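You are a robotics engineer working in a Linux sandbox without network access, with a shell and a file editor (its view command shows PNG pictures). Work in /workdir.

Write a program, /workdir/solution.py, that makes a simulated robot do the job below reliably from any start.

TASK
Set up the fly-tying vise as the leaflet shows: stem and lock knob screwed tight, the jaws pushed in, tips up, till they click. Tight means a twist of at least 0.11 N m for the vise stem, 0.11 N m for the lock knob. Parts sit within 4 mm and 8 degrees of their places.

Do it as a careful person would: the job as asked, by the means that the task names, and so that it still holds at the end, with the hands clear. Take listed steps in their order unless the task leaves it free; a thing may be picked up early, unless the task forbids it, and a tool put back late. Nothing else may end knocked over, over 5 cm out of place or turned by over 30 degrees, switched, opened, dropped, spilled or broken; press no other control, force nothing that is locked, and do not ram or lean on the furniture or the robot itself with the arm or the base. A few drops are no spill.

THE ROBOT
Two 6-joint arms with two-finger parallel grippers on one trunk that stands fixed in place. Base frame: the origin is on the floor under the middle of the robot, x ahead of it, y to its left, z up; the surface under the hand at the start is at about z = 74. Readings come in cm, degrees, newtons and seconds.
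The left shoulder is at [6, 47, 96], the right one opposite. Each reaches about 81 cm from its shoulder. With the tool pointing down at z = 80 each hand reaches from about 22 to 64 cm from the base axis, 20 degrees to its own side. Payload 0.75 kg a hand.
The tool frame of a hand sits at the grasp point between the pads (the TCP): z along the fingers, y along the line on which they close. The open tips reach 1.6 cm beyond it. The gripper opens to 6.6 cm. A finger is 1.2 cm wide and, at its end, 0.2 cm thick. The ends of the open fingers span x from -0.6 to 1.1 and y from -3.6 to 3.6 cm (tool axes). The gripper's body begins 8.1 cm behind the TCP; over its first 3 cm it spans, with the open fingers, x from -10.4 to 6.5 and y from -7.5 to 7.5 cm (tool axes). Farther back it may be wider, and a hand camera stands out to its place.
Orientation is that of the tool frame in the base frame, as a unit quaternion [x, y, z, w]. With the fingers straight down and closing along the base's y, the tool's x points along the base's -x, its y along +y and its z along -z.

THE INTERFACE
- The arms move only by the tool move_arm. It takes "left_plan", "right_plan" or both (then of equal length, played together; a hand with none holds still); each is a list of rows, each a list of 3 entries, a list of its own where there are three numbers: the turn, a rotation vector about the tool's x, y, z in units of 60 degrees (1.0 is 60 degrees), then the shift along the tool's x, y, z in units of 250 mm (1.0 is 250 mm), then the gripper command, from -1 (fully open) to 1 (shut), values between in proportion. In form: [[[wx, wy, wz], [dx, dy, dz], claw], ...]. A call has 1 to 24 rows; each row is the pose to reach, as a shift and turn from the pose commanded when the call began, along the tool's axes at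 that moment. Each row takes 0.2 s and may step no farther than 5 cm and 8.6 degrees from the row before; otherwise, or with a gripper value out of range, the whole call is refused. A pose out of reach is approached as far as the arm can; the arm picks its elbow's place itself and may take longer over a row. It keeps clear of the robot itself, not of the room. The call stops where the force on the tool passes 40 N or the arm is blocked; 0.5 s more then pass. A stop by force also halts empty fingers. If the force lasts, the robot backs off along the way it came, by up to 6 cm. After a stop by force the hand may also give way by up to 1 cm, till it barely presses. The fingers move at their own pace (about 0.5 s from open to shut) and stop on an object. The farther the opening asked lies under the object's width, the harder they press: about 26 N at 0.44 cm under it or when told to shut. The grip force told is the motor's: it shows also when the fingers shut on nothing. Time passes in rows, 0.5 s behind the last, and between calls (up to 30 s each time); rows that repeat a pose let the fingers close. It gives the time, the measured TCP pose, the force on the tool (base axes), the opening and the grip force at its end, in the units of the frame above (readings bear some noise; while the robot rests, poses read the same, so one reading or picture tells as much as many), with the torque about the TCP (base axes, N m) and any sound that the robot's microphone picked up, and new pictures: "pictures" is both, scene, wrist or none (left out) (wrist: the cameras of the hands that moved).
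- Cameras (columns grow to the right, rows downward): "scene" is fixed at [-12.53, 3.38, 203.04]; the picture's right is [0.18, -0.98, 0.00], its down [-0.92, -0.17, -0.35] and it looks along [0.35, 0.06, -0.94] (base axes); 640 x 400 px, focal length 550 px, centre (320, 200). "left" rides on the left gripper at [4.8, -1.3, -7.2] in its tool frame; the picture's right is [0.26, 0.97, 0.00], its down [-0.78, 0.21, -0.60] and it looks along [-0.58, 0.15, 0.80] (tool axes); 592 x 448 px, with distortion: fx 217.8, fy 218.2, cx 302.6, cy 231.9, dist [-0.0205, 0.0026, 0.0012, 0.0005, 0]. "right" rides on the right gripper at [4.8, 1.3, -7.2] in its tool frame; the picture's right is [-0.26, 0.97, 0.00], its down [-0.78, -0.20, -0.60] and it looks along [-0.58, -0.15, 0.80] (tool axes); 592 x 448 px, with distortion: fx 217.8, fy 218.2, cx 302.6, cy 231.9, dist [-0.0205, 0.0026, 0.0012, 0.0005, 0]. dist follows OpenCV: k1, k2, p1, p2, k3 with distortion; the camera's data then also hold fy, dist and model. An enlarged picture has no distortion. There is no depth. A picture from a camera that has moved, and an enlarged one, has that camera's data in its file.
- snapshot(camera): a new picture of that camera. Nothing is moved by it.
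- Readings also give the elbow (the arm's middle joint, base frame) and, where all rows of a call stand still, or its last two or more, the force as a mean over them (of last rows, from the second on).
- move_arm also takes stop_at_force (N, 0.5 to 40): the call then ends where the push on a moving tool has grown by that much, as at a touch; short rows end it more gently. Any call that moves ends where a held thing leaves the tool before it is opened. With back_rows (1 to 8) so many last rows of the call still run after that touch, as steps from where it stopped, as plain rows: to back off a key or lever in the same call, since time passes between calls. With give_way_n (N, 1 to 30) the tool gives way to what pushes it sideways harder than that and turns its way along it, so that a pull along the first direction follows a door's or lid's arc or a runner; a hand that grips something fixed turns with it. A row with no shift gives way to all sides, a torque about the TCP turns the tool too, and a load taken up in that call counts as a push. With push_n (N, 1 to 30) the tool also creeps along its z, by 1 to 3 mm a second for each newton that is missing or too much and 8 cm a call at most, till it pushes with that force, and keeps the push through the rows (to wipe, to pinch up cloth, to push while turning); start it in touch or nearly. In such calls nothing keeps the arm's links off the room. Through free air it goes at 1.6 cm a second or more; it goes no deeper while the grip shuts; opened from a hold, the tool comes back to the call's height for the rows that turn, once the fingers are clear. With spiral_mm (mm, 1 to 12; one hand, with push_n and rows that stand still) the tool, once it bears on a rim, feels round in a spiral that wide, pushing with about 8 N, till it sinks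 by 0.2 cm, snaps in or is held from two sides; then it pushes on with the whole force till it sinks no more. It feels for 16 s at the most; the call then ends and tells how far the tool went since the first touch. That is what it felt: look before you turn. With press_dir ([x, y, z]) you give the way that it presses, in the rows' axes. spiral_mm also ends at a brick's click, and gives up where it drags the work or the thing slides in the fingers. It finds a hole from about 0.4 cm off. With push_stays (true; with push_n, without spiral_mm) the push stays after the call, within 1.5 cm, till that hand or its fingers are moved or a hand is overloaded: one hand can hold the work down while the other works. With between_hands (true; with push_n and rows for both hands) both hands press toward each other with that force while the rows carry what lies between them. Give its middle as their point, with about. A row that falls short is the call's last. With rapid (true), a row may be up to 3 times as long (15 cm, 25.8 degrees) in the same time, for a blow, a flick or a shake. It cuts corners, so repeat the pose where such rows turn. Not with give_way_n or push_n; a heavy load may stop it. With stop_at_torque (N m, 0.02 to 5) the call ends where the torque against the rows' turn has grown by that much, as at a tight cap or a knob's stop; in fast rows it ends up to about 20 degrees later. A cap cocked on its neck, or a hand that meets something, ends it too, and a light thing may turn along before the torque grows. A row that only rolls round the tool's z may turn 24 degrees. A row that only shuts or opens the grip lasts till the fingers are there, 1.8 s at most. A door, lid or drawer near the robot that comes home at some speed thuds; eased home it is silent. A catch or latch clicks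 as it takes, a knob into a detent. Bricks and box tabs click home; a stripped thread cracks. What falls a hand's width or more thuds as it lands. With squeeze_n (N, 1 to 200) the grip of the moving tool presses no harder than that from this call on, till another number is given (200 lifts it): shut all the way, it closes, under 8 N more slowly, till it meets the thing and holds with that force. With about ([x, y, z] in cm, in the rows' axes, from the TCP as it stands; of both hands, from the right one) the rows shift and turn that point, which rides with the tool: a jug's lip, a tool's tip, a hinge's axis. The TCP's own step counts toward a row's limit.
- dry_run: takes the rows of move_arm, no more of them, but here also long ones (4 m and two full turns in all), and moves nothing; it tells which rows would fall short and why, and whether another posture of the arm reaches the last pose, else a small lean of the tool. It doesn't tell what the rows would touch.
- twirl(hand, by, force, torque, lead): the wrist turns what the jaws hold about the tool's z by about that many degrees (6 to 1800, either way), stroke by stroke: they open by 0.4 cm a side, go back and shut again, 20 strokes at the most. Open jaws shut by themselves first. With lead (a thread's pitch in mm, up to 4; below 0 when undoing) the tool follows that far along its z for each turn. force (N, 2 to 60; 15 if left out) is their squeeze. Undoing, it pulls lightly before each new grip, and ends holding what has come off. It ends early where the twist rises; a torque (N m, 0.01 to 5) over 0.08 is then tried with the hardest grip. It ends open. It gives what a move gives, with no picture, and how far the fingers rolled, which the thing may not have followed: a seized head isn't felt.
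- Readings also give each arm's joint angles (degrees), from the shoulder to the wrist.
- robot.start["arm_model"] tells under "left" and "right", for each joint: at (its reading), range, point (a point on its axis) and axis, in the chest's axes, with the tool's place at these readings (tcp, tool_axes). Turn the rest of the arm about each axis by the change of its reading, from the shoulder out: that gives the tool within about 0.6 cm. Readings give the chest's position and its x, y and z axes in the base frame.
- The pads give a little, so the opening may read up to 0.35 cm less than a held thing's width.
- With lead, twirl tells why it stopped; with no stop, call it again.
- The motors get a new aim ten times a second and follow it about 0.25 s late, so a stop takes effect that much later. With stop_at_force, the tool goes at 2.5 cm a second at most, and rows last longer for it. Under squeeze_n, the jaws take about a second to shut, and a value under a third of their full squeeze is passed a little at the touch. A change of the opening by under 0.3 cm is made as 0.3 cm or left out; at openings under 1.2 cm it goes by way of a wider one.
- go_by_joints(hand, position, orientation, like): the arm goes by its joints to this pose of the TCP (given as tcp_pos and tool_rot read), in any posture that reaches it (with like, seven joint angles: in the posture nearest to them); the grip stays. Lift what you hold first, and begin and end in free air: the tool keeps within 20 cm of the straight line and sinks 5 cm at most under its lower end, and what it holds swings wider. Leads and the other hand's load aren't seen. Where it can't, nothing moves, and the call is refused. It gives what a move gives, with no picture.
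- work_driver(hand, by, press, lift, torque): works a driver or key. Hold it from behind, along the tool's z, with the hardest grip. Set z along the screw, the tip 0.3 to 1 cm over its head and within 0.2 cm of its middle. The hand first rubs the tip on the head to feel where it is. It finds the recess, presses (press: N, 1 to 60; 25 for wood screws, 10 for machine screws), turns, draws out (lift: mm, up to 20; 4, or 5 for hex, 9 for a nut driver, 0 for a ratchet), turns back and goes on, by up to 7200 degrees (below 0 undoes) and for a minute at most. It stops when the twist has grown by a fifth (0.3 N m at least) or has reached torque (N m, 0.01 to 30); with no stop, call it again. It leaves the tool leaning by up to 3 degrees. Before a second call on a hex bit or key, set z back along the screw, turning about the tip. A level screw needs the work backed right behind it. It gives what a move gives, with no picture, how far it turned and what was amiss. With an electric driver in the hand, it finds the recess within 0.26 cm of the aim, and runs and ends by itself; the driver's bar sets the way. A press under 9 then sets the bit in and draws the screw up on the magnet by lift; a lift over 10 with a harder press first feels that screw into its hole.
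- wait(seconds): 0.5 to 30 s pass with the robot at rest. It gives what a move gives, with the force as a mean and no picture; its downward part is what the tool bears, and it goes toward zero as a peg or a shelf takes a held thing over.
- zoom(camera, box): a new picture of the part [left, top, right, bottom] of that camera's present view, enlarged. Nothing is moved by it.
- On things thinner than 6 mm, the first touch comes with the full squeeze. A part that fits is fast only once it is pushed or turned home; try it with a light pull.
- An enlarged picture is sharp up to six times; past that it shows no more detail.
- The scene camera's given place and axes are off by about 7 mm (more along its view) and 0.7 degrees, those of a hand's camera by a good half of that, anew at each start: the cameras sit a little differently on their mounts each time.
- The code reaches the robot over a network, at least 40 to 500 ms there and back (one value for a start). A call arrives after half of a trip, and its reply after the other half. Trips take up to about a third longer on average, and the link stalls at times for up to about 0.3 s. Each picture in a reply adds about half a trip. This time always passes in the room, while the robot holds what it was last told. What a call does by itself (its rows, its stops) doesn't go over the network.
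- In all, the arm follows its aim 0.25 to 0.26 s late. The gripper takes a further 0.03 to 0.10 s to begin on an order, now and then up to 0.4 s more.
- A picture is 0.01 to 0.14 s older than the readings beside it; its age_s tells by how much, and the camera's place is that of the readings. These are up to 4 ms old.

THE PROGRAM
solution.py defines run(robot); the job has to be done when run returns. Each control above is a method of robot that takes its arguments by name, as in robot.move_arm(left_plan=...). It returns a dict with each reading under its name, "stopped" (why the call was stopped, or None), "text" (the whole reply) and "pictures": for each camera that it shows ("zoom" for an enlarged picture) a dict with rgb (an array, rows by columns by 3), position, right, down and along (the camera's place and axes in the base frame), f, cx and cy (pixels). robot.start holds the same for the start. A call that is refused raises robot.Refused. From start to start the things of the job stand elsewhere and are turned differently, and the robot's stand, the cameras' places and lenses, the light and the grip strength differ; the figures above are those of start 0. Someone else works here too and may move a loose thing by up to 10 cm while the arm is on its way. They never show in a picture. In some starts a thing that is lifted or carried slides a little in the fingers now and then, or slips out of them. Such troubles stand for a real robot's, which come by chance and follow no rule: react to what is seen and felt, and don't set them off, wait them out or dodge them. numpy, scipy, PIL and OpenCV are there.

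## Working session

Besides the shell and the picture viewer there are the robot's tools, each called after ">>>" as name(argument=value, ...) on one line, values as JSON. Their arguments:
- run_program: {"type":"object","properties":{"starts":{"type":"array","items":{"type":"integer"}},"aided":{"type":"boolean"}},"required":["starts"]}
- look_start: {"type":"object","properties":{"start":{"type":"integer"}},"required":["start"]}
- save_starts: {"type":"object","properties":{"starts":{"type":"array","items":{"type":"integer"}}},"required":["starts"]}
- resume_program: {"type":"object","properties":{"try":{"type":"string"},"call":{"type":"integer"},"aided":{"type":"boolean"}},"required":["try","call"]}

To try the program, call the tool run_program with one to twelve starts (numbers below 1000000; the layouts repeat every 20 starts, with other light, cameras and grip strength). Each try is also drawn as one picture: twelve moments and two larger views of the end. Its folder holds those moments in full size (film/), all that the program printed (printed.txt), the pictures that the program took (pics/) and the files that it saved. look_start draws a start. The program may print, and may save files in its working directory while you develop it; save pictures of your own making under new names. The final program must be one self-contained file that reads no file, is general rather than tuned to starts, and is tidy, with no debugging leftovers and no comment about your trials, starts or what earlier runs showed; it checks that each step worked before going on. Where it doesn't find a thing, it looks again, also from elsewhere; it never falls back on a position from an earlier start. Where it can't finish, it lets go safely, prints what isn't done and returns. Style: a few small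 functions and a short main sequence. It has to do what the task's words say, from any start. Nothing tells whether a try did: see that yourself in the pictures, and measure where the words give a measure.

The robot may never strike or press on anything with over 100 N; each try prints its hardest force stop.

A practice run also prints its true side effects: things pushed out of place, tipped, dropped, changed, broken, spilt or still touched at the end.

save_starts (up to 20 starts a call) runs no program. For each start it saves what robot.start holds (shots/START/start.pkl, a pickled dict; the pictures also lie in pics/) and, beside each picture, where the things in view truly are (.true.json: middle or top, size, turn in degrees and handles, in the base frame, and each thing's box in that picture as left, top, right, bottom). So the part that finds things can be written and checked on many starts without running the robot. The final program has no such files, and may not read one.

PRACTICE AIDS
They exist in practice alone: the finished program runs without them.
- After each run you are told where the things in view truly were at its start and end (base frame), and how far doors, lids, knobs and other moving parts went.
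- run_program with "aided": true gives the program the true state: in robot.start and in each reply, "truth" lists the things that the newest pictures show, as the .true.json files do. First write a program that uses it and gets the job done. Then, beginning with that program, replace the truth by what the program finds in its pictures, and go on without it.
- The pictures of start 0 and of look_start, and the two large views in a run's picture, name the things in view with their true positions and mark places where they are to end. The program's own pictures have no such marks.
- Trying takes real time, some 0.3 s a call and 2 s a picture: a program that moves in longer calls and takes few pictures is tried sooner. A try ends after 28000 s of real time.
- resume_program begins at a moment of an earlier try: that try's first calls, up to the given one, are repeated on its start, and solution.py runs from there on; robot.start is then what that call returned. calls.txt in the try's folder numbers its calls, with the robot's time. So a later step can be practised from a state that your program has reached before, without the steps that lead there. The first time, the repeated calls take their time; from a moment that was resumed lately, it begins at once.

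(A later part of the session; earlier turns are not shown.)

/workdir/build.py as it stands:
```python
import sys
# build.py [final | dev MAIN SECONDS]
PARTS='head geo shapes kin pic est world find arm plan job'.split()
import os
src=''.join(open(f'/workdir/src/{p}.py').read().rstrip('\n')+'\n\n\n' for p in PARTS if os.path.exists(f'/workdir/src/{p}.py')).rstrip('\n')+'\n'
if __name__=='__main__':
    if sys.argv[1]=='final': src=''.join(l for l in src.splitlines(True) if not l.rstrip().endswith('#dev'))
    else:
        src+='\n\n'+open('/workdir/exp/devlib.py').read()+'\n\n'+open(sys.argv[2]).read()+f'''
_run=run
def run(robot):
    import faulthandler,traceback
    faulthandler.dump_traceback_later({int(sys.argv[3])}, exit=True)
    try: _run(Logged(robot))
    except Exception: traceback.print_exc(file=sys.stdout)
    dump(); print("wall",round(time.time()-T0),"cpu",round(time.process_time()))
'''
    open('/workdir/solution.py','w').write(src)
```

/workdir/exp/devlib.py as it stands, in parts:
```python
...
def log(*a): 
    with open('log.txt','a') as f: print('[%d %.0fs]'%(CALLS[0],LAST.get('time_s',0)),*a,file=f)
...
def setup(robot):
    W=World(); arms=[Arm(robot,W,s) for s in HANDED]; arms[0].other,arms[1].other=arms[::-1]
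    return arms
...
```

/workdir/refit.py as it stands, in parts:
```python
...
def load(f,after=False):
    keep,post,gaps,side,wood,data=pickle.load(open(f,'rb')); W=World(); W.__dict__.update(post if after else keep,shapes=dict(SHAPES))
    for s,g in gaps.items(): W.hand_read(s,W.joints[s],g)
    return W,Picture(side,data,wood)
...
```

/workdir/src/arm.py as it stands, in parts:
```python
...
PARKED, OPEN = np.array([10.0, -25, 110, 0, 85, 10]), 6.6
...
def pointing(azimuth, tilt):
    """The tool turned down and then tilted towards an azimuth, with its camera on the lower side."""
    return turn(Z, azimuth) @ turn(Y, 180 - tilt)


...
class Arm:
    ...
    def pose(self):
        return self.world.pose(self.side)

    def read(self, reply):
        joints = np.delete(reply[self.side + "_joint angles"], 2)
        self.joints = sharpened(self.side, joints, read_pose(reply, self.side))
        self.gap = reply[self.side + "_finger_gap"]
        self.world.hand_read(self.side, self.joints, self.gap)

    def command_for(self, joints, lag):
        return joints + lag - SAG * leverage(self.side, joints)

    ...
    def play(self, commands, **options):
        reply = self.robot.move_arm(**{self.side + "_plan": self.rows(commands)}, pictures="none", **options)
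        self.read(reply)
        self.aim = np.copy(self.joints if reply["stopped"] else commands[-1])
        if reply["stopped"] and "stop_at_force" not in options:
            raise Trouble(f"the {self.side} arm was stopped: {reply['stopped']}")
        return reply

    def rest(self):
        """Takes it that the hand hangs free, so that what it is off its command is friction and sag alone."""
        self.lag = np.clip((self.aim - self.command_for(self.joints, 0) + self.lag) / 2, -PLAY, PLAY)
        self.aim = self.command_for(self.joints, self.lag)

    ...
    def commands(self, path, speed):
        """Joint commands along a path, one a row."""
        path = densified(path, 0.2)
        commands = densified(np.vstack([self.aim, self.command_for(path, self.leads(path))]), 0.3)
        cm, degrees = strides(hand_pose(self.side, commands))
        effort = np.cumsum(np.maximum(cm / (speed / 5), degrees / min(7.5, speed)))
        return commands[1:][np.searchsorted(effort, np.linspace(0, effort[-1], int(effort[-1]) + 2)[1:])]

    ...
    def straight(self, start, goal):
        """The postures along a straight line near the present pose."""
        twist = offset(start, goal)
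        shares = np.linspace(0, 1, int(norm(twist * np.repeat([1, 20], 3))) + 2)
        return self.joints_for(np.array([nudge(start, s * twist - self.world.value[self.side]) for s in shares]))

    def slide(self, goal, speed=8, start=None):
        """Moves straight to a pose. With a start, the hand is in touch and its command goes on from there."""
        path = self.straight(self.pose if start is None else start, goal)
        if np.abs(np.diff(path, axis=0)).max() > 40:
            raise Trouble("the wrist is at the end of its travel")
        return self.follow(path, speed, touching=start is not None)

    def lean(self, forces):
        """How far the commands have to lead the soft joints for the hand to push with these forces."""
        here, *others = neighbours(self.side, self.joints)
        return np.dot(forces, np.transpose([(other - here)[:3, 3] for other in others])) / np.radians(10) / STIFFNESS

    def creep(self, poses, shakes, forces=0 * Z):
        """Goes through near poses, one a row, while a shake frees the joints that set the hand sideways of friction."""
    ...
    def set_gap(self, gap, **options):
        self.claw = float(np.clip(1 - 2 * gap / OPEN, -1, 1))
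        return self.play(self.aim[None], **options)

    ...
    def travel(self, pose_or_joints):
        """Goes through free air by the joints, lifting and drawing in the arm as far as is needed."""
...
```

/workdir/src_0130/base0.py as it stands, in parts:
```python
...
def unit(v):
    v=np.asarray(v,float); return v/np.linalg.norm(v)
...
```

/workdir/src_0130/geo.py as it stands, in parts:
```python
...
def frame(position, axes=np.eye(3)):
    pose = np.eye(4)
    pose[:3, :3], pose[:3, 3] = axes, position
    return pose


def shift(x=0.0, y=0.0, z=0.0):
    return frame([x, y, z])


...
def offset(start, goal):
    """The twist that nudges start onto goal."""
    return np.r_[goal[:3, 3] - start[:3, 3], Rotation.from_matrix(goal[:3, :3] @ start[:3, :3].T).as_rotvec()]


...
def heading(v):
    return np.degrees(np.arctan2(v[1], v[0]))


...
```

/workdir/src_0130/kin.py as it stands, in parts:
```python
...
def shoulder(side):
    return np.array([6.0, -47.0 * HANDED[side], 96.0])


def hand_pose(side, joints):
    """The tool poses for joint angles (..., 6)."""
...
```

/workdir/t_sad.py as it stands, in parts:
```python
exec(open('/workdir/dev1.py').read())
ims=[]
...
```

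```bash
cd /workdir; grep -v '] look' runs/031_start1/log.txt | cut -c1-390
```

```text
[525 724s] plan jaws left 1.18 [3.7  0.   1.15] tilt 0
[532 732s] grip jaws 1.52 [-3.7   0.19  0.99]
[534 733s] CHECKPOINT held
[538 741s] [ 0.    0.02 16.28  0.72  0.6   8.75]  TRUE ped (37.8 9.5 75.4; -95.0) head [-0.1  -1.36 17.4 ] yaw 26 tilt 90
[538 741s] CHECKPOINT near
[544 750s] peck jaws [ 2.09 -0.29 -0.21  0.41  0.76  0.08] sunk -0.09 trim [0. 0. 0.] [-4.8, 10.7, 0.5]  TRUE ped (37.8 9.5 75.4; -95.0) jaws [ 8.13  0.96 17.7 ] yaw -77 tilt 90
[547 753s] peck jaws [ 2.04 -0.29 -0.27  1.12  0.24  0.77] sunk -1.00 trim [0. 0. 0.] [-3.8, 9.8, 0.5]  TRUE ped (37.8 9.5 75.6; -95.0) jaws [ 7.63  0.92 18.  ] yaw -103 tilt 89
[553 761s] peck jaws [ 1.94 -0.05  0.1   0.21 -0.92 -0.05] sunk 0.06 trim [0.   0.1  0.09] [-3.4, 8.2, 0.5]  TRUE ped (37.8 9.5 75.4; -95.0) jaws [ 7.92  1.15 18.2 ] yaw -123 tilt 89
[556 764s] peck jaws [ 1.19  0.01  0.09 -0.31  0.46  0.28] sunk 0.81 trim [0.   0.1  0.09] [3.3, 1.1, -5.0]  TRUE ped (37.8 9.5 75.4; -95.0) jaws [ 7.32  1.09 18.  ] yaw -59 tilt 90
[556 764s] CHECKPOINT in
[559 768s] push 3 [ 0.28 -0.01  0.11 -0.39  0.18 -0.3 ] [-0.9, 2.5, -3.3]  TRUE ped (37.8 9.5 75.4; -95.0) jaws [ 6.33  0.91 18.  ] yaw -72 tilt 90 head [-0.2  -1.37 17.4 ] yaw 168 tilt 90
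[559 768s] holder 0.9797084970015578 [[ 0.29  0.71 -0.65 -0.06]
 [ 0.29 -0.71 -0.65 -0.06]
 [-0.91  0.   -0.41  4.18]
 [ 0.    0.    0.    1.  ]]
[567 786s] held 1.62  TRUE ped (37.8 9.5 75.4; -95.0) jaws [ 6.23  0.9  18.  ] yaw -71 tilt 90 head [-0.2  -1.37 17.4 ] yaw -164 tilt 90
[570 789s] push 6 [ 0.27 -0.06 -0.13  0.43 -4.91  0.71] [-5.7, 13.0, -0.1] [-0.4, -5.5, -1.5] L [ 0.04  0.18  0.12  0.25  0.31 -0.06] R [-0.    0.11  0.02  0.08  0.11 -0.33] in hand [-3.5   0.04  1.29]  TRUE ped (37.8 9.5 75.4; -95.0) jaws [ 6.23  0.9  18.  ] yaw -93 tilt 90 head [-0.2  -1.37 17.4 ] yaw -154 tilt 90
[573 793s] push 8 [ 0.27 -0.08 -0.16  0.33 -5.03  0.77] [-0.9, 11.0, 6.7] [-0.3, -8.2, -1.4] L [ 0.06  0.17  0.09  0.23  0.3  -0.04] R [-0.02  0.16  0.03  0.08 -0.01 -0.22] in hand [-3.49  0.04  1.28]  TRUE ped (37.8 9.5 75.4; -95.0) jaws [ 6.23  0.9  18.  ] yaw -85 tilt 90 head [-0.2  -1.37 17.4 ] yaw -156 tilt 90
[576 797s] push 10 [ 0.28 -0.08 -0.15  0.28 -5.03  0.85] [-1.0, 11.4, 4.6] [2.3, -8.9, -2.8] L [ 0.06  0.17  0.09  0.15  0.25 -0.01] R [-0.02  0.22  0.07  0.2   0.04 -0.2 ] in hand [-3.48  0.04  1.28]  TRUE ped (37.8 9.5 75.4; -95.0) jaws [ 6.23  0.9  18.  ] yaw -80 tilt 90 head [-0.2  -1.37 17.4 ] yaw -162 tilt 90
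[579 800s] push 12 [ 0.27 -0.07 -0.12  0.31 -4.97  0.96] [-2.3, 13.8, 2.3] [3.4, -8.4, -3.1] L [0.04 0.16 0.11 0.08 0.26 0.09] R [-0.04  0.23  0.09  0.29  0.2  -0.32] in hand [-3.48  0.04  1.28]  TRUE ped (37.8 9.5 75.4; -95.0) jaws [ 6.13  0.89 18.  ] yaw -77 tilt 90 head [-0.2  -1.37 17.4 ] yaw -174 tilt 90
[582 804s] push 14 [ 0.34 -0.06 -0.06  0.29 -4.66  1.11] [-3.4, 17.6, 3.2] [3.8, -11.5, -3.8] L [ 0.03  0.22  0.14 -0.15  0.22  0.13] R [-0.07  0.27  0.12  0.32  0.19 -0.36] in hand [-3.48  0.04  1.28]  TRUE ped (37.8 9.5 75.5; -95.0) jaws [ 6.03  0.88 18.  ] yaw -71 tilt 90 head [-0.3  -1.38 17.4 ] yaw -175 tilt 90
[583 806s]    ! move_arm None ['heard: snap']
[585 808s] push 16 [ 0.23 -0.07 -0.04  0.29 -4.57  1.11] [-5.1, 20.7, 2.1] [4.1, -12.9, -5.3] L [ 0.05  0.11  0.16 -0.27  0.2   0.1 ] R [-0.09  0.37  0.19  0.4   0.12 -0.37] in hand [-3.48  0.04  1.28]  TRUE ped (37.8 9.5 75.5; -95.0) jaws [ 5.93  0.87 18.1 ] yaw -82 tilt 90 head [-0.3  -1.38 17.4 ] yaw -174 tilt 89
[588 812s] push 18 [ 0.25 -0.07  0.07  0.05 -3.61  1.09] [-7.7, 24.4, 1.6] [3.8, -15.4, -3.6] L [ 0.04  0.12  0.3  -0.8  -0.03  0.1 ] R [-0.11  0.39  0.22  0.32  0.08 -0.4 ] in hand [-3.48  0.03  1.28]  TRUE ped (37.8 9.5 75.6; -95.0) jaws [ 5.63  0.85 18.2 ] yaw -114 tilt 89 head [-0.59 -1.41 17.5 ] yaw -177 tilt 88
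[591 815s] push 20 [ 0.29 -0.06  0.18  0.58 -3.17  1.19] [-6.9, 26.0, 1.5] [4.6, -18.3, -4.3] L [ 0.05  0.15  0.42 -0.76  0.33  0.08] R [-0.17  0.49  0.3   0.49 -0.16 -0.34] in hand [-3.48  0.03  1.27]  TRUE ped (37.8 9.5 75.7; -95.0) jaws [ 5.33  0.82 18.4 ] yaw -136 tilt 88 head [-0.89 -1.43 17.5 ] yaw -178 tilt 88
[594 819s] push 22 [ 0.29 -0.05  0.01  0.2  -4.99  0.87] [-3.5, 25.1, 6.7] [2.6, -26.3, 0.6] L [ 0.08  0.07  0.56 -1.56 -0.14  0.11] R [-0.17  0.5   0.32  0.53 -0.01 -0.43] in hand [-3.4  0.   1.5]  TRUE ped (37.8 9.4 75.9; -95.0) jaws [ 5.03  0.79 18.6 ] yaw -149 tilt 87 head [-1.19 -1.46 17.6 ] yaw -176 tilt 86
[597 822s] push 24 [ 0.22 -0.07 -0.03  0.41 -4.8   1.04] [-6.0, 31.4, 3.7] [1.1, -29.0, 2.1] L [ 0.12 -0.03  0.58 -1.04  0.18  0.29] R [-0.27  0.58  0.37  0.9   0.   -0.15] in hand [-3.4  -0.01  1.46]  TRUE ped (37.8 9.4 75.9; -95.0) jaws [ 5.04  0.69 18.6 ] yaw -150 tilt 86 head [-1.19 -1.46 17.6 ] yaw -176 tilt 86
[598 824s]    ! move_arm stopped in row 3 (right hand): the arm was blocked; the commanded pose is now the measured one ['stopped in row 3 (right hand): the arm was blocked; the commanded pose is now the measured one']
```

```bash
cd /workdir; cat > t_k.py <<'E'
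exec(open('/workdir/dev1.py').read())
for side,aim,q,F,T in pickle.load(open(sys.argv[1],'rb'))[-int(sys.argv[2]):]:
    print(side,aim-q,offset(hand_pose(side,q),hand_pose(side,aim))*np.repeat([1,57.3],3),F,T)
E
timeout 60 python3 t_k.py runs/031_start1/rec.pkl 22; grep -h blocked runs/*/log.txt | cut -c1-100 | head
```

```text
right [ 0.41 -0.62 -0.92  0.25 -0.17  0.04] [ 0.08  0.64  1.2   1.15 -0.99  0.1 ] [-2.1, -2.1, 1.1] [0.0, -0.01, 0.08]
right [ 0.25 -0.89 -0.66  0.21 -0.25  0.02] [ 0.2   0.5   1.31  1.11 -1.08 -0.09] [-2.5, -2.1, 1.2] [0.01, -0.03, -0.04]
right [ 1.81 -0.95 -1.16  0.26  0.18 -0.  ] [-1.23  1.48  1.74  1.73 -1.24  1.8 ] [-0.4, -5.5, -1.5] [-0.08, -0.01, 0.06]
left [ 1.48 -0.63 -1.14  0.78 -1.24  0.27] [-0.52 -1.72  1.09 -2.77 -1.37 -1.02] [-5.7, 13.0, -0.1] [0.01, -0.03, -0.14]
right [ 2.41 -1.11 -1.28  0.57  0.5  -0.  ] [-1.83  1.88  2.1   2.24 -1.1   2.47] [-0.3, -8.2, -1.4] [-0.08, -0.05, -0.07]
left [ 1.91 -0.8  -0.3   1.11 -1.73  0.26] [-1.02 -1.87  0.81 -2.84 -1.01 -1.37] [-0.9, 11.0, 6.7] [0.01, 0.09, -0.09]
right [ 3.04 -1.57 -0.48  0.68  0.45 -0.01] [-2.59  2.    2.13  2.04 -0.81  2.99] [2.3, -8.9, -2.8] [-0.13, -0.07, 0.0]
left [ 2.36 -1.13 -0.5   1.41 -1.81  0.25] [-1.31 -2.27  1.2  -3.51 -1.17 -1.77] [-1.0, 11.4, 4.6] [0.23, 0.06, -0.05]
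right [ 3.68 -2.4  -0.53  0.67  0.46 -0.  ] [-3.11  2.41  3.02  2.68 -1.4   3.64] [3.4, -8.4, -3.1] [-0.07, -0.08, -0.02]
left [ 2.78 -0.92 -0.66  1.63 -1.97  0.15] [-1.58 -2.63  1.11 -3.74 -1.07 -2.24] [-2.3, 13.8, 2.3] [0.2, 0.03, -0.06]
right [ 4.26 -2.52 -0.68  0.79  0.55  0.02] [-3.64  2.76  3.28  2.99 -1.44  4.22] [3.8, -11.5, -3.8] [-0.08, -0.08, -0.01]
left [ 3.24 -0.57 -0.72  1.87 -2.12  0.08] [-1.92 -2.97  0.85 -3.79 -0.77 -2.69] [-3.4, 17.6, 3.2] [0.31, -0.08, -0.06]
right [ 4.8  -2.56 -0.7   0.91  0.65  0.02] [-4.2   3.03  3.38  3.15 -1.34  4.77] [4.1, -12.9, -5.3] [-0.1, -0.1, 0.06]
left [ 3.75 -0.43 -2.    2.08 -2.19  0.22] [-1.97 -3.74  1.4  -4.85 -1.35 -3.04] [-5.1, 20.7, 2.1] [0.43, -0.02, -0.07]
right [ 5.4  -2.54 -0.83  1.2   0.77 -0.08] [-4.76  3.38  3.53  3.47 -1.25  5.33] [3.8, -15.4, -3.6] [-0.05, -0.11, 0.01]
left [ 4.01 -0.65 -1.45  2.26 -2.57  0.04] [-2.3  -3.82  1.32 -5.02 -1.22 -3.43] [-7.7, 24.4, 1.6] [0.37, -0.1, -0.16]
right [ 5.91 -2.2  -0.92  1.21  0.88  0.22] [-5.32  3.59  3.25  3.26 -0.75  5.81] [4.6, -18.3, -4.3] [-0.06, -0.22, 0.03]
left [ 4.52 -0.7  -1.32  2.48 -2.84  0.15] [-2.74 -4.15  1.3  -5.32 -1.13 -3.8 ] [-6.9, 26.0, 1.5] [0.37, -0.07, -0.11]
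right [ 6.55 -1.5  -1.06  1.31  0.88  0.14] [-5.97  3.84  2.61  2.91 -0.37  6.42] [2.6, -26.3, 0.6] [-0.13, -0.19, -0.04]
left [ 4.98 -0.51 -1.41  2.55 -3.04  0.16] [-3.08 -4.47  1.19 -5.44 -1.07 -4.26] [-3.5, 25.1, 6.7] [0.48, 0.14, -0.1]
right [ 7.15 -1.32 -1.07  1.2   0.54  0.51] [-6.5   4.07  2.36  2.51 -0.14  6.67] [1.1, -29.0, 2.1] [0.28, -0.41, -0.16]
left [ 5.72 -0.07 -2.32  2.75 -2.7   0.25] [-3.55 -5.08  1.28 -5.67 -0.96 -4.92] [-6.0, 31.4, 3.7] [0.28, 0.07, -0.21]
[395 565s]    ! move_arm stopped in row 10 (right hand): the arm was blocked; the commanded pose is 
[395 565s] TROUBLE the left arm was stopped: stopped in row 10 (right hand): the arm was blocked; th
[598 824s]    ! move_arm stopped in row 3 (right hand): the arm was blocked; the commanded pose is n
```

View /workdir/runs/031_start1/film.png

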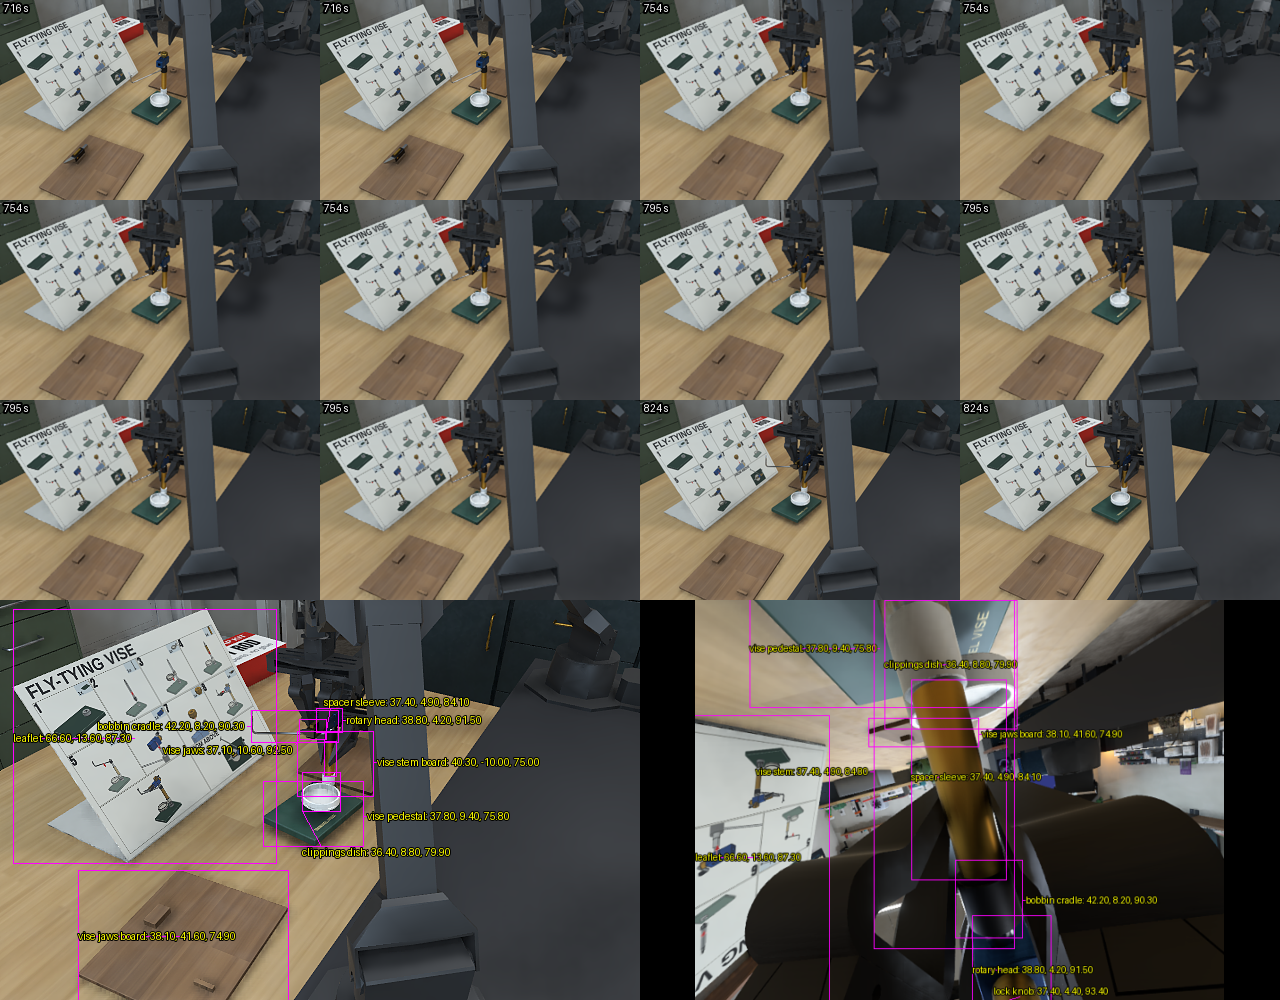

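```bash
cd /workdir; cat > exp/stiff.py <<'E'
def run(robot):
    arms=setup(robot); a=arms[0]; arms[1].travel(PARKED); spot=(24,-1)
    a.set_gap(0); P=frame([*spot,75.6])@pointing(heading(np.r_[spot,0]-shoulder(a.side)),0)
    rad=unit((np.r_[spot,0]-shoulder(a.side))*[1,1,0]); tan=np.cross(Z,rad)
    def show(tag,r):
        Fr=np.array(r[a.side+'_contact_force']); log(tag,r['stopped'],'read',np.array([-Fr@rad,-Fr@tan,Fr[2]]),'pos',a.pose[:3,3]-p0[:3,3],'lead %.1f'%norm(offset(hand_pose('left',a.joints),hand_pose('left',a.aim))[:3]),a.aim-a.joints)
    for mode in 'lean','pulse','push':
        a.travel(shift(z=6)@P); a.play(a.commands(a.straight(a.pose,shift(z=-3)@P),2.5)[:24],stop_at_force=10); p0=a.pose
        try:
            prev=0*Z
            for t in (0,6,12,14,16,18,20,22) if mode=='lean' else (0,6,12,14):
                F=t*tan-30*Z; show(t,a.creep([p0]*5,np.zeros(5),np.vstack([np.linspace(prev,F,4)[1:],F,F]))); prev=F
            if mode=='pulse':
                for t in 20,22,24:
                    G=t*tan-30*Z; show(('pulse',t),a.creep([p0]*5,np.zeros(5),np.array([G,G,F,F,F])))
            if mode=='push':
                for n in 20,24,30:
                    ends=hand_pose('left',np.array([a.aim,a.aim+a.lean(tan-1.2*Z)])); way=unit((inv(ends[0])@ends[1])[:3,3]).tolist()
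                    show(('push',n),a.play(np.tile(a.aim,(8,1)),push_n=n,press_dir=way)); show('after',robot.wait(seconds=0.5))
                    a.aim=a.command_for(a.joints,a.lag)
        except Trouble as t: log(t)
        robot.go_by_joints(hand='left',position=[24,-1,86],orientation=Rotation.from_matrix(P[:3,:3]).as_quat().tolist()) if 0 else None
        a.play(np.linspace(a.aim,a.command_for(a.joints,0),5)[1:]); a.rest(); a.slide(shift(z=8)@a.pose); a.travel(shift(z=8)@P)
E
python3 build.py dev exp/stiff.py 400
```

```text
(no output)
```

>>> run_program(starts=[1,21], aided=true)

```text
start 1: the program ran to its end; ended at 67 s after 41 calls; force stops 0; side effects: none; picture: runs/032_start1/film.png
truly, at the start (base frame, cm): vise pedestal middle [40.5, 14.0, 75.4], turned -98.0 degrees; clippings dish middle [37.4, 36.7, 75.8], turned 117.0 degrees; spacer sleeve middle [34.5, 0.9, 77.2], turned -72.0 degrees; bobbin cradle middle [52.6, 26.3, 76.1], turned 100.0 degrees; rotary head middle [37.0, -6.9, 75.9], turned 77.0 degrees; vise stem middle [44.5, -14.8, 83.8], turned -88.0 degrees; lock knob middle [45.1, -1.4, 75.5], turned -99.0 degrees; vise jaws middle [44.2, 41.6, 77.2], turned 77.0 degrees; vise stem board middle [40.3, -9.9, 75.0], turned -88.0 degrees; vise jaws board middle [38.1, 41.6, 74.9], turned -84.0 degrees; leaflet middle [66.6, 13.6, 87.3], turned -90.0 degrees
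truly, at the end (base frame, cm): vise pedestal middle [40.5, 14.0, 75.4], turned -98.0 degrees; clippings dish middle [37.4, 36.7, 75.8], turned 117.0 degrees; spacer sleeve middle [37.4, 1.6, 74.9], turned -75.0 degrees; bobbin cradle middle [52.6, 26.3, 76.1], turned 100.0 degrees; rotary head middle [37.0, -6.9, 75.9], turned 77.0 degrees; vise stem middle [44.5, -14.8, 83.8], turned -88.0 degrees; lock knob middle [45.1, -1.4, 75.5], turned -99.0 degrees; vise jaws middle [44.2, 41.6, 77.2], turned 77.0 degrees; vise stem board middle [40.3, -9.9, 75.0], turned -88.0 degrees; leaflet middle [66.6, 13.6, 87.3], turned -90.0 degrees
wall 50 cpu 1

start 21: the program ran to its end; ended at 83 s after 41 calls; force stops 0; side effects: none; picture: runs/032_start21/film.png
truly, at the start (base frame, cm): vise pedestal middle [40.5, 14.0, 75.4], turned -98.0 degrees; clippings dish middle [37.4, 36.7, 75.8], turned 117.0 degrees; spacer sleeve middle [34.5, 0.9, 77.2], turned -72.0 degrees; bobbin cradle middle [52.6, 26.3, 76.1], turned 100.0 degrees; rotary head middle [37.0, -6.9, 75.9], turned 77.0 degrees; vise stem middle [44.5, -14.8, 83.8], turned -88.0 degrees; lock knob middle [45.1, -1.4, 75.5], turned -99.0 degrees; vise jaws middle [44.2, 41.6, 77.2], turned 77.0 degrees; vise stem board middle [40.3, -9.9, 75.0], turned -88.0 degrees; vise jaws board middle [38.1, 41.6, 74.9], turned -84.0 degrees; leaflet middle [66.6, 13.6, 87.3], turned -90.0 degrees
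truly, at the end (base frame, cm): vise pedestal middle [40.5, 14.0, 75.4], turned -98.0 degrees; clippings dish middle [37.4, 36.7, 75.8], turned 117.0 degrees; spacer sleeve middle [34.5, 0.9, 77.2], turned -72.0 degrees; bobbin cradle middle [52.6, 26.3, 76.1], turned 100.0 degrees; rotary head middle [37.0, -6.9, 75.9], turned 77.0 degrees; vise stem middle [44.5, -14.8, 83.8], turned -88.0 degrees; lock knob middle [45.1, -1.4, 75.5], turned -99.0 degrees; vise jaws middle [44.2, 41.6, 77.2], turned 77.0 degrees; vise stem board middle [40.3, -9.9, 75.0], turned -88.0 degrees; leaflet middle [66.6, 13.6, 87.3], turned -90.0 degrees
wall 61 cpu 1
```

```bash
cd /workdir; cut -c1-260 runs/032_start1/log.txt; cut -c1-260 runs/032_start21/log.txt
```

```text
[4 9s]    ! move_arm None ["left hand out of reach, approached as far as the arm can: row 14 (row 14: the arm would meet the robot's body; short by 0.6 cm and 0.0 degrees)"]
[5 11s]    ! move_arm None ["left hand out of reach, approached as far as the arm can: row 3 (row 3: the arm would meet the robot's body; short by 1.3 cm and 1.0 degrees)"]
[5 11s] 0 None read [-7.02  0.07  5.9 ] pos [-0.57  1.48  0.07] lead 3.8 [ 0.04  4.12  0.29 -0.18 -3.86 -0.08]
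[6 12s] 6 None read [-1.46  1.51  1.6 ] pos [0.06 1.77 0.09] lead 4.0 [-1.59  4.1  -0.01 -1.13 -4.07  0.43]
[7 14s] 12 None read [-1.87  0.7  -0.3 ] pos [ 3.34  3.68 -0.26] lead 3.3 [-0.18  4.09 -0.89 -0.52 -3.83  0.41]
[8 15s] 14 None read [ 0.76 -0.82  0.9 ] pos [ 4.08  4.01 -0.27] lead 3.2 [-0.14  3.97 -0.98 -0.17 -3.94  0.51]
[9 17s] 16 None read [ 0.76  0.04 -0.3 ] pos [ 4.66  4.29 -0.29] lead 3.1 [-0.18  3.94 -1.03 -0.43 -3.88  0.52]
[10 18s] 18 None read [ 0.9 -1.3  0.3] pos [ 5.47  4.61 -0.29] lead 3.1 [-0.16  3.91 -1.05 -0.17 -3.71  0.52]
[11 20s] 20 None read [ 2.83 -0.42  0.8 ] pos [ 5.95  4.88 -0.16] lead 3.2 [-0.26  3.85 -0.74 -0.54 -4.36  0.53]
[12 22s] 22 None read [1.11 0.12 0.5 ] pos [ 6.58  5.21 -0.14] lead 3.2 [-0.36  3.8  -0.71 -0.48 -4.52  0.63]
[17 30s]    ! move_arm stopped in row 14 (left hand): the force on the tool changed by as much as was asked (hand on the robot's body); the commanded pose now lies on the row's line, as far along as the tool got ["left hand out of reach, approached as far as t
[18 31s]    ! move_arm None ["left hand out of reach, approached as far as the arm can: row 2 (row 2: the arm would meet the robot's body; short by 1.5 cm and 2.0 degrees)"]
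[18 31s] 0 None read [ 5.43 -0.33  7.  ] pos [ 0.03 -0.07 -0.02] lead 4.2 [-0.03  3.67  1.1   0.08 -0.17  0.42]
[19 33s] 6 None read [-1.5   4.83  6.4 ] pos [ 0.25  0.17 -0.01] lead 4.6 [-2.06  3.07  1.73 -1.18  0.06  0.32]
[20 34s] 12 None read [ 1.64 -0.19  1.  ] pos [ 4.31  1.99 -0.22] lead 3.8 [-0.03  3.36  0.9  -0.56  0.02  0.51]
[21 36s] 14 None read [-1.46 -0.2  -0.9 ] pos [ 4.7   1.85 -0.22] lead 2.6 [-0.49  1.99  0.83 -0.7   0.4   0.62]
[22 38s] ('pulse', 20) None read [-2.1  -0.18 -1.1 ] pos [ 5.17  2.11 -0.18] lead 2.6 [ 0.01  2.05  0.87 -0.46  0.61  0.81]
[23 39s] ('pulse', 22) None read [-1.81 -0.28 -1.  ] pos [ 5.02  2.17 -0.16] lead 2.7 [-0.02  2.07  0.95 -0.67  0.26  0.8 ]
[24 41s] ('pulse', 24) None read [ 1.78  0.19 -0.3 ] pos [5.16 2.   0.04] lead 2.9 [ 0.03  2.06  1.34 -0.68 -0.    0.71]
[29 49s]    ! move_arm None ["left hand out of reach, approached as far as the arm can: row 12 (row 12: the arm would meet the robot's body; short by 0.5 cm and 0.0 degrees)"]
[30 50s]    ! move_arm None ["left hand out of reach, approached as far as the arm can: row 3 (row 3: the arm would meet the robot's body; short by 1.6 cm and 2.0 degrees)"]
[30 50s] 0 None read [-6.37 -0.18  5.3 ] pos [-0.52  1.58  0.04] lead 3.8 [ 0.12  4.36 -0.26 -0.12 -3.31 -0.39]
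[31 52s] 6 None read [-0.89 -0.09  0.1 ] pos [ 1.68  2.74 -0.09] lead 3.5 [ 0.24  4.22 -0.73 -0.12 -3.67  0.22]
[32 54s] 12 None read [-1.35 -0.46  1.1 ] pos [ 3.55  3.67 -0.16] lead 3.3 [-0.01  4.15 -0.94 -0.11 -3.66  0.3 ]
[33 55s] 14 None read [-0.07 -0.19  0.4 ] pos [ 4.21  3.91 -0.18] lead 3.2 [ 0.07  4.1  -1.01 -0.42 -3.46  0.52]
[34 57s] ('push', 20) None read [ 0.13  8.6  16.5 ] pos [ 4.9   4.29 -0.38] lead 3.1 [ 1.26  4.9  -3.   -1.14 -0.64  4.79]
[35 58s] after None read [ 0.6  10.14 16.1 ] pos [ 4.9   4.29 -0.38] lead 3.1 [ 1.26  4.9  -3.   -1.14 -0.64  4.79]
[36 60s] ('push', 24) None read [ 2.43 17.03 24.9 ] pos [ 4.93  4.31 -0.4 ] lead 1.2 [ 0.26  0.02 -2.14 -0.61  1.53  2.42]
[37 62s] after None read [ 2.28 16.34 24.9 ] pos [ 4.93  4.31 -0.4 ] lead 1.2 [ 0.26  0.02 -2.14 -0.61  1.53  2.42]
[38 63s]    ! move_arm stopped in row 6 (left hand): the arm was blocked (hand on something outside); the commanded pose is now the measured one ['stopped in row 6 (left hand): the arm was blocked (hand on something outside); the commanded pose is now the meas
[38 63s] the left arm was stopped: stopped in row 6 (left hand): the arm was blocked (hand on something outside); the commanded pose is now the measured one
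[4 11s]    ! move_arm None ["left hand out of reach, approached as far as the arm can: row 13 (row 13: the arm would meet the robot's body; short by 0.4 cm and 0.0 degrees)"]
[5 12s]    ! move_arm None ["left hand out of reach, approached as far as the arm can: row 3 (row 3: the arm would meet the robot's body; short by 1.5 cm and 2.0 degrees)"]
[5 12s] 0 None read [-6.27 -0.21  5.6 ] pos [-0.58  1.4   0.06] lead 3.8 [ 0.09  4.37 -0.2  -0.42 -3.01 -0.2 ]
[6 14s] 6 None read [-0.12 -0.6   0.9 ] pos [1.61 2.5  0.1 ] lead 3.7 [ 0.15  4.26 -0.29 -0.44 -3.88  0.09]
[7 16s] 12 None read [-0.53  0.3   0.5 ] pos [3.52 3.41 0.08] lead 3.6 [-0.11  4.16 -0.33 -0.43 -4.08  0.42]
[8 18s] 14 None read [-0.27  1.28  1.1 ] pos [4.17 3.65 0.04] lead 3.5 [-0.18  4.1  -0.42 -0.37 -3.86  0.41]
[9 20s] 16 None read [0.9  0.41 1.2 ] pos [4.76 4.01 0.03] lead 3.5 [-0.18  4.08 -0.47 -0.64 -4.01  0.49]
[10 22s] 18 None read [ 1.14  0.75 -0.2 ] pos [ 5.45  4.32 -0.01] lead 3.4 [-0.22  3.99 -0.48 -0.59 -3.93  0.52]
[11 24s] 20 None read [ 0.69 -0.15  0.7 ] pos [ 6.1   4.62 -0.01] lead 3.3 [-0.25  3.98 -0.54 -0.67 -3.8   0.5 ]
[12 26s] 22 None read [1.98 1.29 0.1 ] pos [ 6.74  5.05 -0.01] lead 3.3 [-0.21  3.91 -0.52 -0.77 -4.09  0.6 ]
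[17 36s]    ! move_arm None ["left hand out of reach, approached as far as the arm can: row 13 (row 13: the arm would meet the robot's body; short by 0.6 cm and 0.0 degrees)"]
[18 38s]    ! move_arm None ["left hand out of reach, approached as far as the arm can: row 3 (row 3: the arm would meet the robot's body; short by 1.5 cm and 2.0 degrees)"]
[18 38s] 0 None read [-6.11 -0.06  5.3 ] pos [-0.57  1.45  0.08] lead 3.8 [ 0.03  4.33 -0.09 -0.18 -3.3  -0.09]
[19 40s] 6 None read [0.13 0.06 0.9 ] pos [1.76 2.53 0.11] lead 3.7 [ 0.25  4.24 -0.24 -0.21 -3.91  0.4 ]
[20 42s] 12 None read [-0.08 -0.5   0.3 ] pos [ 3.59  3.55 -0.05] lead 3.4 [-0.02  4.17 -0.63 -0.22 -3.84  0.49]
[21 44s] 14 None read [ 0.75 -0.28  0.5 ] pos [ 4.18  3.81 -0.06] lead 3.4 [-0.14  4.09 -0.68 -0.14 -3.85  0.5 ]
[22 46s] ('pulse', 20) None read [-0.49 -0.46  0.9 ] pos [ 4.5   3.95 -0.22] lead 3.2 [ 0.21  4.06 -0.99  0.08 -3.23  0.56]
[23 48s] ('pulse', 22) None read [0.99 0.37 0.7 ] pos [ 4.35  4.09 -0.2 ] lead 3.2 [ 0.2   4.1  -1.06 -0.09 -3.68  0.6 ]
[24 50s] ('pulse', 24) None read [0.15 0.69 0.  ] pos [ 4.36  4.06 -0.2 ] lead 3.2 [ 0.21  4.07 -1.04 -0.12 -3.68  0.6 ]
[29 60s]    ! move_arm None ["left hand out of reach, approached as far as the arm can: row 12 (row 12: the arm would meet the robot's body; short by 0.3 cm and 0.0 degrees)"]
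[30 62s]    ! move_arm None ["left hand out of reach, approached as far as the arm can: row 3 (row 3: the arm would meet the robot's body; short by 1.4 cm and 2.0 degrees)"]
[30 62s] 0 None read [-4.45  0.39  5.2 ] pos [-0.51  1.34  0.07] lead 3.8 [ 0.01  4.23  0.11 -0.05 -3.19 -0.32]
[31 64s] 6 None read [-0.25 -0.66  0.9 ] pos [ 1.78  2.61 -0.05] lead 3.5 [ 0.22  4.15 -0.37  0.03 -3.72 -0.02]
[32 66s] 12 None read [0.54 0.01 0.5 ] pos [ 3.51  3.42 -0.08] lead 3.4 [-0.2   4.08 -0.52 -0.13 -3.74  0.08]
[33 67s] 14 None read [-0.5   0.08  0.7 ] pos [ 4.21  3.69 -0.12] lead 3.3 [-0.25  4.01 -0.58  0.04 -3.57  0.08]
[34 70s] ('push', 20) None read [ 0.97  9.14 15.9 ] pos [ 4.82  4.17 -0.44] lead 3.1 [ 0.92  4.97 -3.18 -0.7  -0.17  3.96]
[35 71s] after None read [ 0.16  9.55 16.1 ] pos [ 4.82  4.17 -0.44] lead 3.1 [ 0.92  4.97 -3.18 -0.7  -0.17  3.96]
[36 74s] ('push', 24) None read [ 2.52 14.97 25.7 ] pos [ 4.86  4.2  -0.47] lead 1.2 [ 0.33  0.01 -2.14 -0.78  1.54  2.72]
[37 75s] after None read [ 3.12 16.88 26.3 ] pos [ 4.86  4.2  -0.47] lead 1.2 [ 0.33  0.01 -2.14 -0.78  1.54  2.72]
[38 77s]    ! move_arm stopped in row 6 (left hand): the arm was blocked (hand on something outside); the commanded pose is now the measured one ['stopped in row 6 (left hand): the arm was blocked (hand on something outside); the commanded pose is now the meas
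[38 77s] the left arm was stopped: stopped in row 6 (left hand): the arm was blocked (hand on something outside); the commanded pose is now the measured one
```

```bash
cd /workdir && ls && wc -l src/*.py && cat build.py
```

```text
build.py
cal_an.py
cal_fit.py
crop.py
dev0.py
dev1.py
dimfit.py
exp
fake.py
lg.sh
pics
refit.py
runs
shapes_dev.py
sheet.py
shots
solution.py
src
src_0045
src_0130
start0
t_find.py
t_fine.py
t_fine2.py
t_k.py
t_lay.py
t_plan.py
t_relay.py
t_sad.py
v
  242 src/arm.py
   59 src/base0.py
   91 src/est.py
  114 src/find.py
  160 src/geo.py
   17 src/head.py
  441 src/job.py
   71 src/kin.py
   22 src/kin0.py
   87 src/pic.py
  116 src/plan.py
   66 src/shapes.py
  194 src/world.py
 1680 total
import sys
# build.py [final | dev MAIN SECONDS]
PARTS='head geo shapes kin pic est world find arm plan job'.split()
import os
src=''.join(open(f'/workdir/src/{p}.py').read().rstrip('\n')+'\n\n\n' for p in PARTS if os.path.exists(f'/workdir/src/{p}.py')).rstrip('\n')+'\n'
if __name__=='__main__':
    if sys.argv[1]=='final': src=''.join(l for l in src.splitlines(True) if not l.rstrip().endswith('#dev'))
    else:
        src+='\n\n'+open('/workdir/exp/devlib.py').read()+'\n\n'+open(sys.argv[2]).read()+f'''
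_run=run
def run(robot):
    import faulthandler,traceback
    faulthandler.dump_traceback_later({int(sys.argv[3])}, exit=True)
    try: _run(Logged(robot))
    except Exception: traceback.print_exc(file=sys.stdout)
    dump(); print("wall",round(time.time()-T0),"cpu",round(time.process_time()))
'''
    open('/workdir/solution.py','w').write(src)
```

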